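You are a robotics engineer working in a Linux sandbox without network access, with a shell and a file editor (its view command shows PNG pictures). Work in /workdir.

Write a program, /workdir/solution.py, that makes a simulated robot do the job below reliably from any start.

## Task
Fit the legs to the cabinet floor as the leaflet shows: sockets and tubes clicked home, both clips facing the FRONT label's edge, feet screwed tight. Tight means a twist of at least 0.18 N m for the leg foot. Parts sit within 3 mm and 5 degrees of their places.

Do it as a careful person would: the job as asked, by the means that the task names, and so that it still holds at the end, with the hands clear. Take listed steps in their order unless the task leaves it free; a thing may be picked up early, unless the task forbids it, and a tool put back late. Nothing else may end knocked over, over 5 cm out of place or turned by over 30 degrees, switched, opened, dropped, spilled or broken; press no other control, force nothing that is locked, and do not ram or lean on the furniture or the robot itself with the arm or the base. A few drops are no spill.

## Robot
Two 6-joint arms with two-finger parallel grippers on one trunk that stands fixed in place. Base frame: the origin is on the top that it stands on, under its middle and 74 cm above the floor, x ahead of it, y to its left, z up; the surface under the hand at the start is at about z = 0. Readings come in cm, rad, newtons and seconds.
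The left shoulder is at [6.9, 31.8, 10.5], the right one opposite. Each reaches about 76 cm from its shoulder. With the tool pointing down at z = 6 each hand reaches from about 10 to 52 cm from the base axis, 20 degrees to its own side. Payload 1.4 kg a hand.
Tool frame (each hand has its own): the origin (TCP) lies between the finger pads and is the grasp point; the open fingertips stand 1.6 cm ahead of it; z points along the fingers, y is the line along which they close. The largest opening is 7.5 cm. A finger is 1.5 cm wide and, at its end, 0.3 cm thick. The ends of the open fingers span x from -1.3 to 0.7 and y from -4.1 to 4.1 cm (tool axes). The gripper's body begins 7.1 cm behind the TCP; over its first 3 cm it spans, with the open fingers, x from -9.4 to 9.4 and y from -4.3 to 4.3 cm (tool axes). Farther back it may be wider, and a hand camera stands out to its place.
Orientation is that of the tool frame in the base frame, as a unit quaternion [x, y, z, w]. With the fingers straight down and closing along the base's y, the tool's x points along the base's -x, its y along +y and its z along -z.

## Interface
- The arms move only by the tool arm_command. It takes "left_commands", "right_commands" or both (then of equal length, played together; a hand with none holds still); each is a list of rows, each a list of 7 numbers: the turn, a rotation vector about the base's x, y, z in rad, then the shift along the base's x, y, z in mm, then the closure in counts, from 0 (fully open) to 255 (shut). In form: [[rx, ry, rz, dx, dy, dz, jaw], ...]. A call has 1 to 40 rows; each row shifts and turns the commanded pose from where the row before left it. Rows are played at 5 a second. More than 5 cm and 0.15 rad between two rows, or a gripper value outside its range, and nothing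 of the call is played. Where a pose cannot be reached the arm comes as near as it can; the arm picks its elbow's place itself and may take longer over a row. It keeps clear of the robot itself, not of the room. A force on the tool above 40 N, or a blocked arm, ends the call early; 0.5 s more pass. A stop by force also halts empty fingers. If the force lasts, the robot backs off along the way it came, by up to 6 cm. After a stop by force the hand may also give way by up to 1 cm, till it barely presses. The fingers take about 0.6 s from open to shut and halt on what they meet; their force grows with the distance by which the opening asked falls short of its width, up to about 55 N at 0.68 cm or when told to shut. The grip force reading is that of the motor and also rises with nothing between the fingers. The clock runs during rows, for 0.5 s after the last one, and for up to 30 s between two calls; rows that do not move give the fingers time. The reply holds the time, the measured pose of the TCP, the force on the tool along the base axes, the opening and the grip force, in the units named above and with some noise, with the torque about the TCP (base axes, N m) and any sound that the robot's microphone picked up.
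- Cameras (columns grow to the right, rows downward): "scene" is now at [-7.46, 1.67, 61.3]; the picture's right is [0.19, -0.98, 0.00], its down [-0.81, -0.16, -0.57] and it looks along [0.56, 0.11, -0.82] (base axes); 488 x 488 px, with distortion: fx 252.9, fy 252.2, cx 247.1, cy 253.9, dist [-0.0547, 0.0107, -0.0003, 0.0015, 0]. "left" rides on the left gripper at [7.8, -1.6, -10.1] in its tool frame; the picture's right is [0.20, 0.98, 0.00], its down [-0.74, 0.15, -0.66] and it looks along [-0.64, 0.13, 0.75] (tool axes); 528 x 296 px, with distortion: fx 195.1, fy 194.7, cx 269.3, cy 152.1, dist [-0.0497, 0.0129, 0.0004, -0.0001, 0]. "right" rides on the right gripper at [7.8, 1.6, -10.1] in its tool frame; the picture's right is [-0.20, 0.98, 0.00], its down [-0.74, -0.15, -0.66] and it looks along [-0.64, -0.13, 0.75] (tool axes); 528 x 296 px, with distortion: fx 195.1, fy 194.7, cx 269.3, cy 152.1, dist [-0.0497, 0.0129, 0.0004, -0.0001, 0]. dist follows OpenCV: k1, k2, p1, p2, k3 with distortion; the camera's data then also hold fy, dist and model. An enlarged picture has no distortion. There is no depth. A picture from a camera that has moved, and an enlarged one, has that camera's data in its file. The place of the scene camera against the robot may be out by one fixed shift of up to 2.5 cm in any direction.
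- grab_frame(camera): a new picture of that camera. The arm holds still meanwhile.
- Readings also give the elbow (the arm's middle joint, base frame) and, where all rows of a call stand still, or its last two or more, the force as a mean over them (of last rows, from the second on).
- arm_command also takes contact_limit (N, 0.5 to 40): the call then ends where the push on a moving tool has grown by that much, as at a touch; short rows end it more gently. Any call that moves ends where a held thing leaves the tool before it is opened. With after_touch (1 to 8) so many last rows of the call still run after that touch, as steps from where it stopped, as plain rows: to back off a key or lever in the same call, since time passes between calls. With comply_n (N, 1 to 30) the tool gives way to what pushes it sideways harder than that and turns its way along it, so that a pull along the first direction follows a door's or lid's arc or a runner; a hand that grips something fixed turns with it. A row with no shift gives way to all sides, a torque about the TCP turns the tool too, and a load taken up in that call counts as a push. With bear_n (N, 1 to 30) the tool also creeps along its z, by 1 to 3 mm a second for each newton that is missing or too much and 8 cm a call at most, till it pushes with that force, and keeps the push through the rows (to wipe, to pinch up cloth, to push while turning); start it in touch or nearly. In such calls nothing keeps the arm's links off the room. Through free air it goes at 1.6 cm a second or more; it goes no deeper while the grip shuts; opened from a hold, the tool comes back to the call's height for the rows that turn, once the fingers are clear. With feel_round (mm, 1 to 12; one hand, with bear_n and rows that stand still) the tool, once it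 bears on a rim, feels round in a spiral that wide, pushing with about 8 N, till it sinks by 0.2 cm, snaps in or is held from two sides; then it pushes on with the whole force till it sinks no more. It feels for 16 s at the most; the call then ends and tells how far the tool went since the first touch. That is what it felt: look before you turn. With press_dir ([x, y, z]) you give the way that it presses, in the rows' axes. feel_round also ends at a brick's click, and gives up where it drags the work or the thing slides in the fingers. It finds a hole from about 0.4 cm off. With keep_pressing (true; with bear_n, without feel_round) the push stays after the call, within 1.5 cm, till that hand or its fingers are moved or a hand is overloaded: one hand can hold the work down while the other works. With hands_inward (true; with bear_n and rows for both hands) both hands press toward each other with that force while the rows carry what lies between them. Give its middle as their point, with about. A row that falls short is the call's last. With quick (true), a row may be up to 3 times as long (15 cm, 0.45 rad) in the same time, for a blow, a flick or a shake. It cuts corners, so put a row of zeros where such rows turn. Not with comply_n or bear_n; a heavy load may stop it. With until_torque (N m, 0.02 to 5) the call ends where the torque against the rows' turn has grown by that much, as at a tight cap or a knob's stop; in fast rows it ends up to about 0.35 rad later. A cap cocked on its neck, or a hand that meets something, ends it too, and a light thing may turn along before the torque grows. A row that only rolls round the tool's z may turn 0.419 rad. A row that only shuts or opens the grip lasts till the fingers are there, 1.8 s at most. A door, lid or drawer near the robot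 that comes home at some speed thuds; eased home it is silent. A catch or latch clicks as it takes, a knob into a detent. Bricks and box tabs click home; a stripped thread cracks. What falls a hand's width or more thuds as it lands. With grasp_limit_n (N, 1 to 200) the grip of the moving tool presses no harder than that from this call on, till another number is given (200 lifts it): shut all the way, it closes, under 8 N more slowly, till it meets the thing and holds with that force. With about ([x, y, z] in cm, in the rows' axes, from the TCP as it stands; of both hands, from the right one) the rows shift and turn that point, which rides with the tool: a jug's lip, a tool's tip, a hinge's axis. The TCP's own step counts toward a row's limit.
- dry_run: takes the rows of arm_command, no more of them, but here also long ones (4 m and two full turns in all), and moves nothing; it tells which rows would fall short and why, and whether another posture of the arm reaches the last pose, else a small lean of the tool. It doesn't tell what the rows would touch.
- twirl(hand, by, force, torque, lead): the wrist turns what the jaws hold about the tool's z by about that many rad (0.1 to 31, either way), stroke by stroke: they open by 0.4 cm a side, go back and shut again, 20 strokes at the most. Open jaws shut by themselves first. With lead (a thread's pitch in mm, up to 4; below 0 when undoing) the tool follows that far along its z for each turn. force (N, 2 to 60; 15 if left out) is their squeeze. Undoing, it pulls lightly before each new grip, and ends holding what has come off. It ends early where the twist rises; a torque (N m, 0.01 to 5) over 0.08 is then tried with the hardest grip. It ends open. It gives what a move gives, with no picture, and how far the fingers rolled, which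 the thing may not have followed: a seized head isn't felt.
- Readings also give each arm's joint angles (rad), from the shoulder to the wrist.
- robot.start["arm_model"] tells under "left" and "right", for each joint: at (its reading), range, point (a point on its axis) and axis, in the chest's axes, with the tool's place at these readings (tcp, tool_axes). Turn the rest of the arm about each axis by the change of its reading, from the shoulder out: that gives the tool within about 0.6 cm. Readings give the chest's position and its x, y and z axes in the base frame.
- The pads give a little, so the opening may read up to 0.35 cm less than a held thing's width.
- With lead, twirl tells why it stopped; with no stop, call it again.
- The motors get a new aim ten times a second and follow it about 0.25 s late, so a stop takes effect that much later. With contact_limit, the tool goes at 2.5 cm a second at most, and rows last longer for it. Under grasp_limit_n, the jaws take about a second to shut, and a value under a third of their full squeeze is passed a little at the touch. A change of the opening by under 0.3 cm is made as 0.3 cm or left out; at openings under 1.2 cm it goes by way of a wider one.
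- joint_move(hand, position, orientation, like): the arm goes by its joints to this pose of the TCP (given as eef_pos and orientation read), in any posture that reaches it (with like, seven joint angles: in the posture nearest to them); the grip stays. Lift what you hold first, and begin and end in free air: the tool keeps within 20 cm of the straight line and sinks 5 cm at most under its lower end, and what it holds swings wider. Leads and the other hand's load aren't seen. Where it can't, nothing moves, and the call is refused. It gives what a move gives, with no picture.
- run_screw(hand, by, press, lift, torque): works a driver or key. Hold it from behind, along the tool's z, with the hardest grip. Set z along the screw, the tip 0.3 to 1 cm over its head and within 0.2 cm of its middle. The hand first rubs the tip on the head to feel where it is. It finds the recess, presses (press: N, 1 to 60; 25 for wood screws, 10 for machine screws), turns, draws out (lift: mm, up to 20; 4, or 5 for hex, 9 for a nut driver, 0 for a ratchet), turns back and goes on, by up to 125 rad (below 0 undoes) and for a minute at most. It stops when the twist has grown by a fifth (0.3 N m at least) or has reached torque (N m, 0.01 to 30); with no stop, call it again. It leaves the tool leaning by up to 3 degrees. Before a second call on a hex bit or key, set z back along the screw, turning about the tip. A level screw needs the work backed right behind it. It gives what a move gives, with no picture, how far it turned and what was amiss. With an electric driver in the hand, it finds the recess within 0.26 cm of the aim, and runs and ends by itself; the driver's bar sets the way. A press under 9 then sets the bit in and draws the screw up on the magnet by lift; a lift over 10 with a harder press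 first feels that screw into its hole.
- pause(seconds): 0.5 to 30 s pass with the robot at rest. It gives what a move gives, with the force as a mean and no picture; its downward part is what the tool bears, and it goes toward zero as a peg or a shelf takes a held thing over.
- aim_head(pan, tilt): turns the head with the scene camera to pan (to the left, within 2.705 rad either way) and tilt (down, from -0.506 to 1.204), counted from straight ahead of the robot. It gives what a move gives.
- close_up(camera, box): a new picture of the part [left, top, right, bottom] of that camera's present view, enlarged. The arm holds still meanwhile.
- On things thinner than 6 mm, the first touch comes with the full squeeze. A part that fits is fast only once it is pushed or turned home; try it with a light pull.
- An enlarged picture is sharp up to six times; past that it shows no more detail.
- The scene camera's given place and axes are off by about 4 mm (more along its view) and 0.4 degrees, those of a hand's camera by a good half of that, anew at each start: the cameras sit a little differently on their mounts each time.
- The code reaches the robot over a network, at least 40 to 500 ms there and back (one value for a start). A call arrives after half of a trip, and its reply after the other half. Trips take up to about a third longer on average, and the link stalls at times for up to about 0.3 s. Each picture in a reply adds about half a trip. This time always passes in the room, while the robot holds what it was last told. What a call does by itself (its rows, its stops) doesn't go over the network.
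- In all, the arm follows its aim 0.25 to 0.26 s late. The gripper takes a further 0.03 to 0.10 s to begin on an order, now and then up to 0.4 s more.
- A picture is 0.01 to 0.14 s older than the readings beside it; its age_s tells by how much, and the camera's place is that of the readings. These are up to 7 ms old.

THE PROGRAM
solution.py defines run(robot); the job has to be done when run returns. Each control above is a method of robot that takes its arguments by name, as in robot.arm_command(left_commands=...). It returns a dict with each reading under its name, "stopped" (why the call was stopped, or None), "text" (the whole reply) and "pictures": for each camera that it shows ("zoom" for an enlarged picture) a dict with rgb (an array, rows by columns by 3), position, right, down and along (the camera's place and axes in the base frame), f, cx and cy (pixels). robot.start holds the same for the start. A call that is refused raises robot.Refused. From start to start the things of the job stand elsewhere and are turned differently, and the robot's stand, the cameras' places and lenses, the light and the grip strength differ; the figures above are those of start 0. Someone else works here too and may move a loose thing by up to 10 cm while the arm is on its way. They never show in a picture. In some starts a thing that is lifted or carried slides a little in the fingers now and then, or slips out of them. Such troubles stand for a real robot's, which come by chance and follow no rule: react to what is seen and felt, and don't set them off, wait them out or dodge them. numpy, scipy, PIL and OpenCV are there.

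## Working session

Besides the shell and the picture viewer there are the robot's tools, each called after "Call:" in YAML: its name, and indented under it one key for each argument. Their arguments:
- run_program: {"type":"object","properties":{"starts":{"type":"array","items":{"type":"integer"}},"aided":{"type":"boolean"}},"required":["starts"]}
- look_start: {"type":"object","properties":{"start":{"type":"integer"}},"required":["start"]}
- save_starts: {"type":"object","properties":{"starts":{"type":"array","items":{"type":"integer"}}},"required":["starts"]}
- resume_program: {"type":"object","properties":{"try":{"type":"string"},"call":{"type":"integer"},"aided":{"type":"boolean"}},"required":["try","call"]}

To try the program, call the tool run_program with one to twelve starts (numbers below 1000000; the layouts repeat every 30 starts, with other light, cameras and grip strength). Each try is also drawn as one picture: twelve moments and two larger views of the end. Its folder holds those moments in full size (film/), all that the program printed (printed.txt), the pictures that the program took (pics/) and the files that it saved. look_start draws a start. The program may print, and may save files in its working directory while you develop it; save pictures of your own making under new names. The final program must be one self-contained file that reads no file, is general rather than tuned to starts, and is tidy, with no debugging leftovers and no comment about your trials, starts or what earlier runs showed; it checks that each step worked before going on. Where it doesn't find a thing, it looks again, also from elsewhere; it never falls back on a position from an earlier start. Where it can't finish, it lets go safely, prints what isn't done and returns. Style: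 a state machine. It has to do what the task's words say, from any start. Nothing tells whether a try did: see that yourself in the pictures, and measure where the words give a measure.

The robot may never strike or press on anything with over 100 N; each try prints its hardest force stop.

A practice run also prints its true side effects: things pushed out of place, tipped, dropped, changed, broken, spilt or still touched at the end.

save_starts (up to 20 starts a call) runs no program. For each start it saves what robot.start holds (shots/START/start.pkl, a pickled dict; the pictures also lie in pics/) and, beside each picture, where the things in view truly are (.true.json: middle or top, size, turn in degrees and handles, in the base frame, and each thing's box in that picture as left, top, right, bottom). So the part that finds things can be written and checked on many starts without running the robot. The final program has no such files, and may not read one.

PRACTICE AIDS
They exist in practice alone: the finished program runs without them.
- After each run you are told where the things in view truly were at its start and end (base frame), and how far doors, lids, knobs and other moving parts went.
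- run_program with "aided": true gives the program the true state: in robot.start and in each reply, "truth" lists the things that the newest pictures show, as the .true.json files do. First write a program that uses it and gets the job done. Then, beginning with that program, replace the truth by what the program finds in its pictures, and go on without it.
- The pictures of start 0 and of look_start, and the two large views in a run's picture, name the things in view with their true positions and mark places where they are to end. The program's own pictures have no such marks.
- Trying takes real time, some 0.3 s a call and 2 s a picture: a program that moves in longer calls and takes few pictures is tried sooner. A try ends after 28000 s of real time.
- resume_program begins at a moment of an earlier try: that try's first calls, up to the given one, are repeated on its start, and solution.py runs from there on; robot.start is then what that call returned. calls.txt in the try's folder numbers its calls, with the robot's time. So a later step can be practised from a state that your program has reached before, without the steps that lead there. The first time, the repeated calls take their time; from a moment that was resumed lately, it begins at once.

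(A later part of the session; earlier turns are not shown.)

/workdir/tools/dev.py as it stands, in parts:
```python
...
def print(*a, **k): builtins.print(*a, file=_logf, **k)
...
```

View /tmp/o.png

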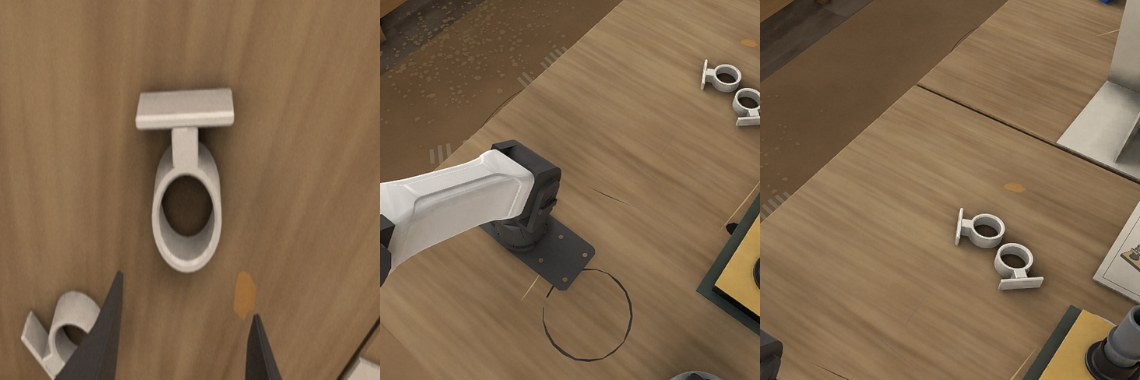

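Call:
run_program:
  starts: [312,313,314,315,316,317,318,319]
  aided: false

```text
start 312: the program ran to its end; ended at 987 s after 626 calls; force stops 0; side effects: none; picture: runs/057_start312/film.png
truly, at the start (base frame, cm): cabinet floor middle [32.0, 21.0, 1.1], turned -90.0 degrees; toe kick clip middle [56.3, 48.0, 0.9], turned 109.0 degrees; toe kick clip middle [45.9, 62.2, 0.9], turned -130.0 degrees; leg socket middle [25.9, 48.2, 1.9], turned -93.0 degrees; leg tube middle [25.6, -5.8, 2.1], turned 28.0 degrees; leg foot middle [36.8, -32.3, 2.3], turned 102.0 degrees; leg socket middle [16.3, 51.6, 1.9], turned -66.0 degrees; leg tube middle [33.1, -6.7, 4.4], turned -87.0 degrees; leg foot middle [54.1, -16.6, 2.3], turned -56.0 degrees; leg socket middle [33.6, 48.8, 1.9], turned -91.0 degrees; leg tube middle [39.1, -6.1, 4.4], turned -89.0 degrees; leg foot middle [9.9, -1.4, 2.3], turned -124.0 degrees; leg socket middle [22.6, 60.2, 1.9], turned -97.0 degrees; leg tube middle [51.1, -6.3, 4.4], turned -107.0 degrees; leg foot middle [13.4, -17.2, 2.3], turned 13.0 degrees; foot holder middle [34.5, -18.5, 1.1], turned -90.0 degrees
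truly, at the end (base frame, cm): cabinet floor middle [31.9, 21.0, 1.1], turned -90.0 degrees; toe kick clip middle [23.7, 6.5, 7.7], turned -90.0 degrees; toe kick clip middle [23.7, 35.5, 7.7], turned -90.0 degrees; leg socket middle [24.4, 6.5, 3.0], turned -137.0 degrees; leg tube middle [39.9, 6.5, 6.8], turned -2.0 degrees; leg foot middle [24.4, 6.5, 10.9], turned 161.0 degrees; leg socket middle [39.9, 35.5, 3.0], turned -155.0 degrees; leg tube middle [39.9, 35.5, 6.8], turned -12.0 degrees; leg foot middle [39.9, 6.5, 10.9], turned -23.0 degrees; leg socket middle [24.4, 35.5, 3.0], turned -150.0 degrees; leg tube middle [24.4, 35.5, 6.8], turned 31.0 degrees; leg foot middle [24.4, 35.5, 10.9], turned 72.0 degrees; leg socket middle [39.9, 6.5, 3.0], turned 173.0 degrees; leg tube middle [24.4, 6.5, 6.8], turned -18.0 degrees; leg foot middle [39.9, 35.5, 10.9], turned 104.0 degrees; polishing cloth middle [12.6, -70.1, 0.0], its own corners [[-4.0, -55.4, 0.1], [-2.1, -85.6, 0.1], [28.2, -84.3, 0.1], [26.3, -54.1, 0.1]], 100% lying open
Done: all four legs are fitted.

start 313: the program ran to its end; ended at 1109 s after 580 calls; force stops 0; side effects: none; picture: runs/057_start313/film.png
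truly, at the start (base frame, cm): cabinet floor middle [32.0, 21.0, 1.1], turned -90.0 degrees; toe kick clip middle [42.7, 48.8, 0.9], turned -70.0 degrees; toe kick clip middle [43.4, 58.6, 0.9], turned -162.0 degrees; leg socket middle [18.0, 49.3, 1.9], turned -121.0 degrees; leg tube middle [14.9, -4.3, 4.4], turned -122.0 degrees; leg foot middle [17.0, -26.4, 2.3], turned -104.0 degrees; leg socket middle [12.4, 58.9, 1.9], turned -87.0 degrees; leg tube middle [26.8, -5.7, 4.4], turned -82.0 degrees; leg foot middle [56.8, -21.2, 2.3], turned -152.0 degrees; leg socket middle [29.5, 49.4, 1.9], turned -99.0 degrees; leg tube middle [33.2, -4.7, 4.4], turned -90.0 degrees; leg foot middle [30.5, -27.5, 2.3], turned -19.0 degrees; leg socket middle [28.4, 59.3, 1.9], turned -97.0 degrees; leg tube middle [52.4, -4.1, 2.1], turned -174.0 degrees; leg foot middle [25.4, -13.7, 2.3], turned -48.0 degrees; foot holder middle [34.5, -18.5, 1.1], turned -90.0 degrees
truly, at the end (base frame, cm): cabinet floor middle [32.0, 21.0, 1.1], turned -90.0 degrees; toe kick clip middle [23.7, 35.4, 7.7], turned -90.0 degrees; toe kick clip middle [23.7, 6.5, 7.7], turned -90.0 degrees; leg socket middle [40.0, 6.5, 3.0], turned 149.0 degrees; leg tube middle [40.0, 35.5, 6.8], turned -32.0 degrees; leg foot middle [40.0, 6.5, 10.9], turned -164.0 degrees; leg socket middle [24.5, 35.5, 3.0], turned 168.0 degrees; leg tube middle [24.5, 6.5, 6.8], turned -82.0 degrees; leg foot middle [24.5, 6.5, 10.9], turned -94.0 degrees; leg socket middle [40.0, 35.5, 3.0], turned -84.0 degrees; leg tube middle [24.5, 35.5, 6.8], turned -30.0 degrees; leg foot middle [40.0, 35.5, 10.9], turned 56.0 degrees; leg socket middle [24.5, 6.5, 3.0], turned -172.0 degrees; leg tube middle [40.0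, 6.5, 6.8], turned 168.0 degrees; leg foot middle [24.5, 35.5, 10.9], turned 12.0 degrees; polishing cloth middle [12.6, -70.1, 0.0], its own corners [[-4.0, -55.4, 0.1], [-2.1, -85.6, 0.1], [28.2, -84.3, 0.1], [26.3, -54.1, 0.1]], 100% lying open
Done: all four legs are fitted.

start 314: the program ran to its end; ended at 1071 s after 636 calls; force stops 0; side effects: none; picture: runs/057_start314/film.png
truly, at the start (base frame, cm): cabinet floor middle [32.0, -9.0, 1.1], turned -90.0 degrees; toe kick clip middle [47.4, 19.8, 0.9], turned -49.0 degrees; toe kick clip middle [46.2, 32.0, 0.9], turned -171.0 degrees; leg socket middle [16.5, 20.1, 1.9], turned -82.0 degrees; leg tube middle [20.6, -35.8, 4.4], turned -64.0 degrees; leg foot middle [16.5, -53.1, 2.3], turned 73.0 degrees; leg socket middle [25.0, 30.7, 1.9], turned -172.0 degrees; leg tube middle [31.4, -37.7, 2.1], turned -16.0 degrees; leg foot middle [54.5, -48.1, 2.3], turned -31.0 degrees; leg socket middle [33.1, 19.4, 1.9], turned -83.0 degrees; leg tube middle [39.7, -36.1, 4.4], turned -83.0 degrees; leg foot middle [44.7, -43.8, 2.3], turned 154.0 degrees; leg socket middle [35.5, 31.6, 1.9], turned 120.0 degrees; leg tube middle [46.6, -34.9, 4.4], turned -101.0 degrees; leg foot middle [48.1, -62.0, 2.3], turned -176.0 degrees; foot holder middle [34.5, -48.5, 1.1], turned -90.0 degrees
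truly, at the end (base frame, cm): cabinet floor middle [31.9, -9.0, 1.1], turned -90.0 degrees; toe kick clip middle [23.7, -23.5, 7.7], turned -90.0 degrees; toe kick clip middle [23.7, 5.5, 7.7], turned -90.0 degrees; leg socket middle [24.5, -23.5, 3.0], turned -96.0 degrees; leg tube middle [24.5, -23.5, 6.8], turned -18.0 degrees; leg foot middle [40.0, -23.5, 10.9], turned 147.0 degrees; leg socket middle [24.4, 5.5, 3.0], turned 103.0 degrees; leg tube middle [39.9, 5.5, 6.8], turned -42.0 degrees; leg foot middle [24.4, 5.5, 10.9], turned 44.0 degrees; leg socket middle [40.0, -23.5, 3.0], turned -154.0 degrees; leg tube middle [24.4, 5.5, 6.8], turned -8.0 degrees; leg foot middle [24.5, -23.5, 10.9], turned -176.0 degrees; leg socket middle [39.9, 5.5, 3.0], turned 74.0 degrees; leg tube middle [40.0, -23.5, 6.8], turned -87.0 degrees; leg foot middle [39.9, 5.5, 10.9], turned -99.0 degrees; foot holder middle [34.5, -48.5, 1.1], turned -90.0 degrees
Done: all four legs are fitted.

start 315: the program ran to its end; ended at 1007 s after 587 calls; force stops 0; side effects: none; picture: runs/057_start315/film.png
truly, at the start (base frame, cm): cabinet floor middle [32.0, -19.0, 1.1], turned -90.0 degrees; toe kick clip middle [41.9, 10.6, 0.9], turned -68.0 degrees; toe kick clip middle [47.1, 24.6, 0.9], turned -163.0 degrees; leg socket middle [21.7, 11.1, 1.9], turned -113.0 degrees; leg tube middle [24.0, -46.9, 2.1], turned -33.0 degrees; leg foot middle [52.6, -57.4, 2.3], turned 96.0 degrees; leg socket middle [24.3, 21.8, 1.9], turned -89.0 degrees; leg tube middle [33.0, -45.6, 4.4], turned -95.0 degrees; leg foot middle [27.4, -71.5, 2.3], turned -151.0 degrees; leg socket middle [31.9, 10.9, 1.9], turned -105.0 degrees; leg tube middle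 [39.4, -45.6, 4.4], turned -89.0 degrees; leg foot middle [10.1, -44.4, 2.3], turned 19.0 degrees; leg socket middle [34.3, 20.2, 1.9], turned -76.0 degrees; leg tube middle [47.8, -49.8, 4.4], turned -101.0 degrees; foot holder middle [34.5, -58.5, 1.1], turned -90.0 degrees; leg leaflet middle [60.2, -23.8, 13.3], turned -90.0 degrees
truly, at the end (base frame, cm): cabinet floor middle [31.9, -19.0, 1.1], turned -90.0 degrees; toe kick clip middle [23.7, -33.5, 7.7], turned -90.0 degrees; toe kick clip middle [23.6, -4.5, 7.7], turned -90.0 degrees; leg socket middle [39.9, -33.5, 3.0], turned 165.0 degrees; leg tube middle [39.9, -4.5, 6.8], turned 124.0 degrees; leg foot middle [39.9, -4.5, 10.9], turned 170.0 degrees; leg socket middle [39.9, -4.5, 3.0], turned 15.0 degrees; leg tube middle [39.9, -33.5, 6.8], turned -66.0 degrees; leg foot middle [24.4, -4.5, 10.9], turned -34.0 degrees; leg socket middle [24.4, -33.5, 3.0], turned -121.0 degrees; leg tube middle [24.4, -4.5, 6.8], turned -15.0 degrees; leg foot middle [39.9, -33.5, 10.9], turned 108.0 degrees; leg socket middle [24.4, -4.5, 3.0], turned -123.0 degrees; leg tube middle [24.4, -33.5, 6.8], turned -133.0 degrees; leg foot middle [24.4, -33.5, 10.9], turned 18.0 degrees; foot holder middle [34.5, -58.5, 1.1], turned -90.0 degrees
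Done: all four legs are fitted.

start 316: the program ran to its end; ended at 1078 s after 586 calls; force stops 0; side effects: none; picture: runs/057_start316/film.png
truly, at the start (base frame, cm): cabinet floor middle [27.0, -19.0, 1.1], turned -90.0 degrees; toe kick clip middle [35.5, 9.9, 0.9], turned -68.0 degrees; toe kick clip middle [49.1, 12.2, 0.9], turned 179.0 degrees; leg socket middle [13.7, 11.6, 1.9], turned -77.0 degrees; leg tube middle [15.8, -45.5, 4.4], turned -110.0 degrees; leg foot middle [51.7, -49.2, 2.3], turned -85.0 degrees; leg socket middle [18.5, 22.4, 1.9], turned -90.0 degrees; leg tube middle [22.9, -46.1, 4.4], turned -94.0 degrees; leg foot middle [17.5, -66.3, 2.3], turned 80.0 degrees; leg socket middle [24.0, 8.2, 1.9], turned -70.0 degrees; leg tube middle [32.9, -46.8, 2.1], turned 140.0 degrees; leg foot middle [50.5, -58.5, 2.3], turned 15.0 degrees; leg socket middle [29.7, 18.8, 1.9], turned -108.0 degrees; leg tube middle [41.7, -49.2, 4.4], turned -104.0 degrees; foot holder middle [29.5, -58.5, 1.1], turned -90.0 degrees; leg leaflet middle [54.0, -18.3, 13.3], turned -91.0 degrees
truly, at the end (base frame, cm): cabinet floor middle [26.9, -19.0, 1.1], turned -90.0 degrees; toe kick clip middle [18.6, -33.4, 7.7], turned -90.0 degrees; toe kick clip middle [18.6, -4.5, 7.7], turned -91.0 degrees; leg socket middle [19.4, -33.5, 3.0], turned -122.0 degrees; leg tube middle [34.9, -33.5, 6.8], turned -64.0 degrees; leg foot middle [34.9, -33.5, 10.9], turned -71.0 degrees; leg socket middle [19.4, -4.5, 3.0], turned -105.0 degrees; leg tube middle [34.9, -4.5, 6.8], turned -5.0 degrees; leg foot middle [19.4, -4.5, 10.9], turned -144.0 degrees; leg socket middle [34.9, -33.5, 3.0], turned -146.0 degrees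; leg tube middle [19.4, -33.5, 6.8], turned 61.0 degrees; leg foot middle [19.4, -33.5, 10.9], turned 14.0 degrees; leg socket middle [34.9, -4.5, 3.0], turned -123.0 degrees; leg tube middle [19.4, -4.5, 6.8], turned -14.0 degrees; leg foot middle [34.9, -4.5, 10.9], turned 141.0 degrees; foot holder middle [29.5, -58.5, 1.1], turned -90.0 degrees
Done: all four legs are fitted.

start 317: the program ran to its end; ended at 1044 s after 609 calls; force stops 0; side effects: none; picture: runs/057_start317/film.png
truly, at the start (base frame, cm): cabinet floor middle [32.0, -19.0, 1.1], turned -90.0 degrees; toe kick clip middle [51.1, 9.0, 0.9], turned -36.0 degrees; toe kick clip middle [44.3, 21.0, 0.9], turned -120.0 degrees; leg socket middle [23.9, 9.7, 1.9], turned -85.0 degrees; leg tube middle [21.2, -48.8, 4.4], turned -92.0 degrees; leg foot middle [55.8, -52.4, 2.3], turned 1.0 degrees; leg socket middle [21.9, 18.3, 1.9], turned -68.0 degrees; leg tube middle [30.3, -45.7, 2.1], turned 80.0 degrees; leg foot middle [15.2, -59.7, 2.3], turned 35.0 degrees; leg socket middle [32.8, 6.8, 1.9], turned -61.0 degrees; leg tube middle [38.8, -45.8, 4.4], turned -62.0 degrees; leg foot middle [22.0, -71.2, 2.3], turned -18.0 degrees; leg socket middle [34.4, 20.4, 1.9], turned 158.0 degrees; leg tube middle [53.9, -44.6, 4.4], turned -90.0 degrees; leg foot middle [39.8, -72.5, 2.3], turned -111.0 degrees; foot holder middle [34.5, -58.5, 1.1], turned -90.0 degrees
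truly, at the end (base frame, cm): cabinet floor middle [32.0, -19.0, 1.1], turned -90.0 degrees; toe kick clip middle [23.7, -4.5, 7.7], turned -90.0 degrees; toe kick clip middle [23.8, -33.5, 7.7], turned -90.0 degrees; leg socket middle [40.0, -33.5, 3.0], turned -160.0 degrees; leg tube middle [40.0, -33.5, 6.8], turned -48.0 degrees; leg foot middle [40.0, -4.5, 10.9], turned 45.0 degrees; leg socket middle [40.0, -4.5, 3.0], turned 156.0 degrees; leg tube middle [40.0, -4.5, 6.8], turned -153.0 degrees; leg foot middle [24.5, -4.5, 10.9], turned 170.0 degrees; leg socket middle [24.5, -33.5, 3.0], turned -166.0 degrees; leg tube middle [24.5, -33.5, 6.8], turned -63.0 degrees; leg foot middle [40.0, -33.5, 10.9], turned 56.0 degrees; leg socket middle [24.5, -4.5, 3.0], turned 156.0 degrees; leg tube middle [24.5, -4.5, 6.8], turned -17.0 degrees; leg foot middle [24.5, -33.5, 10.9], turned -82.0 degrees; foot holder middle [34.5, -58.5, 1.1], turned -90.0 degrees
Done: all four legs are fitted.

start 318: the program ran to its end; ended at 1050 s after 656 calls; force stops 0; side effects: none; picture: runs/057_start318/film.png
truly, at the start (base frame, cm): cabinet floor middle [32.0, -19.0, 1.1], turned -90.0 degrees; toe kick clip middle [49.8, 8.7, 0.9], turned -28.0 degrees; toe kick clip middle [45.2, 23.9, 0.9], turned -130.0 degrees; leg socket middle [21.8, 11.0, 1.9], turned -79.0 degrees; leg foot middle [57.1, -65.7, 2.3], turned -29.0 degrees; leg socket middle [22.1, 19.1, 1.9], turned -93.0 degrees; leg tube middle [33.1, -44.8, 2.1], turned 23.0 degrees; leg foot middle [22.4, -59.0, 2.3], turned -64.0 degrees; leg socket middle [34.8, 7.5, 1.9], turned -94.0 degrees; leg tube middle [39.0, -45.8, 4.4], turned -90.0 degrees; leg foot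 middle [28.1, -72.5, 2.3], turned -78.0 degrees; leg socket middle [35.2, 22.8, 1.9], turned -87.0 degrees; leg tube middle [48.4, -46.3, 4.4], turned -84.0 degrees; leg foot middle [55.1, -54.3, 2.3], turned 0.0 degrees; foot holder middle [30.9, -57.8, 1.1], turned -95.0 degrees
truly, at the end (base frame, cm): cabinet floor middle [31.9, -19.0, 1.1], turned -90.0 degrees; toe kick clip middle [23.6, -33.5, 7.7], turned -90.0 degrees; toe kick clip middle [23.7, -4.5, 7.7], turned -91.0 degrees; leg socket middle [24.4, -33.5, 3.0], turned 162.0 degrees; leg tube middle [24.4, -33.5, 6.8], turned -28.0 degrees; leg foot middle [40.0, -4.5, 10.9], turned 47.0 degrees; leg socket middle [40.0, -4.5, 3.0], turned 147.0 degrees; leg tube middle [40.0, -4.5, 6.8], turned 149.0 degrees; leg foot middle [24.5, -4.5, 10.9], turned -3.0 degrees; leg socket middle [39.9, -33.5, 3.0], turned -153.0 degrees; leg tube middle [24.5, -4.5, 6.8], turned -15.0 degrees; leg foot middle [24.4, -33.5, 10.9], turned 41.0 degrees; leg socket middle [24.5, -4.5, 3.0], turned -88.0 degrees; leg tube middle [39.9, -33.5, 6.8], turned -70.0 degrees; leg foot middle [39.9, -33.5, 10.9], turned 15.0 degrees; foot holder middle [30.9, -57.8, 1.1], turned -95.0 degrees
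Done: all four legs are fitted.

start 319: the program ran to its end; ended at 1091 s after 603 calls; force stops 0; side effects: none; picture: runs/057_start319/film.png
truly, at the start (base frame, cm): cabinet floor middle [32.0, -19.0, 1.1], turned -90.0 degrees; toe kick clip middle [45.0, 8.8, 0.9], turned -53.0 degrees; toe kick clip middle [57.7, 9.3, 0.9], turned -18.0 degrees; leg socket middle [23.6, 11.2, 1.9], turned -99.0 degrees; leg tube middle [18.4, -47.9, 2.1], turned 87.0 degrees; leg foot middle [48.3, -59.0, 2.3], turned 160.0 degrees; leg socket middle [13.7, 14.1, 1.9], turned -96.0 degrees; leg tube middle [27.1, -46.8, 4.4], turned -86.0 degrees; leg foot middle [14.1, -62.0, 2.3], turned -172.0 degrees; leg socket middle [35.2, 9.9, 1.9], turned -101.0 degrees; leg tube middle [38.0, -45.7, 4.4], turned -108.0 degrees; leg foot middle [53.1, -46.6, 2.3], turned 2.0 degrees; leg socket middle [28.3, 24.1, 1.9], turned 71.0 degrees; leg tube middle [45.5, -44.8, 4.4], turned -89.0 degrees; foot holder middle [34.5, -58.5, 1.1], turned -90.0 degrees
truly, at the end (base frame, cm): cabinet floor middle [31.9, -19.0, 1.1], turned -90.0 degrees; toe kick clip middle [23.7, -4.4, 7.7], turned -90.0 degrees; toe kick clip middle [23.7, -33.5, 7.7], turned -89.0 degrees; leg socket middle [39.9, -33.5, 3.0], turned -173.0 degrees; leg tube middle [39.9, -4.5, 6.8], turned -117.0 degrees; leg foot middle [24.4, -33.5, 10.9], turned -169.0 degrees; leg socket middle [39.9, -4.5, 3.0], turned -142.0 degrees; leg tube middle [39.9, -33.5, 6.8], turned -57.0 degrees; leg foot middle [24.4, -4.5, 10.9], turned -37.0 degrees; leg socket middle [24.4, -33.5, 3.0], turned -117.0 degrees; leg tube middle [24.4, -33.5, 6.8], turned -108.0 degrees; leg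 foot middle [39.9, -33.5, 10.9], turned 17.0 degrees; leg socket middle [24.4, -4.5, 3.0], turned 71.0 degrees; leg tube middle [24.4, -4.5, 6.8], turned -13.0 degrees; leg foot middle [39.9, -4.5, 10.9], turned -115.0 degrees; foot holder middle [34.5, -58.5, 1.1], turned -90.0 degrees
Done: all four legs are fitted.
```

```bash
cd /workdir && cmp solution.py tools/final_v1.py && cmp solution.py runs/057_start319/solution.py && echo same; grep -n "#" solution.py | grep -v "# ----" | cut -c1-150; grep -n -i "trial\|debug\|earlier run\|layout\|truth\|todo" solution.py; python3 - <<'E'
import cv2,glob,numpy as np
num=lambda f:int(f.split('/')[-1].split('_')[0])
ims=[]
for r in ('055_start21','056_start302'):
    fs=sorted(glob.glob(f'runs/{r}/pics/*.png'),key=num)
    sc=[i for i,f in enumerate(fs) if 'scene' in f and num(f)>60]
    firsts=[i for j,i in enumerate(sc) if j==0 or num(fs[i])-num(fs[sc[j-1]])>12][:-1]
    for i in firsts: ims.append(cv2.resize(cv2.imread(fs[i+1]),(300,300),interpolation=cv2.INTER_AREA)); print(fs[i+1])
ims.append(cv2.resize(cv2.imread(sorted(glob.glob('runs/057_start313/film/*.png'))[-1]),(300,300),interpolation=cv2.INTER_AREA))
cv2.imwrite('/tmp/o.png',np.hstack(ims))
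E
```

```text
same
1962:TUBE_SLIDE = 1.2  # A tube can slide farther in the fingers than the other parts, so it is brought in higher.
runs/055_start21/pics/295_zoom.png
runs/055_start21/pics/352_zoom.png
runs/056_start302/pics/202_zoom.png
```

View /tmp/o.png

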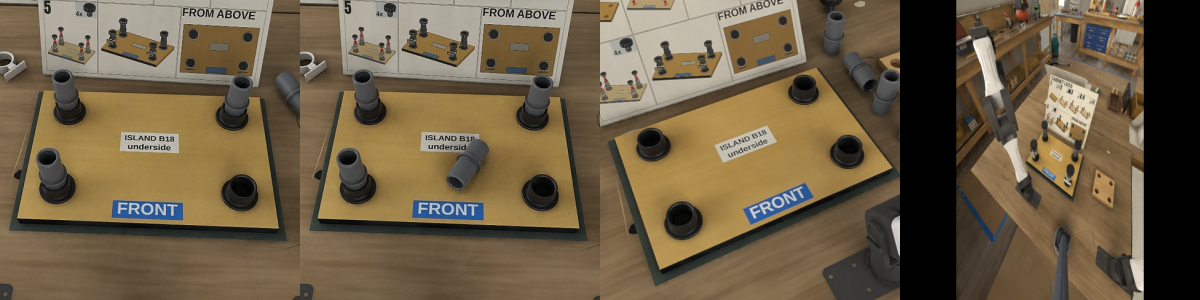

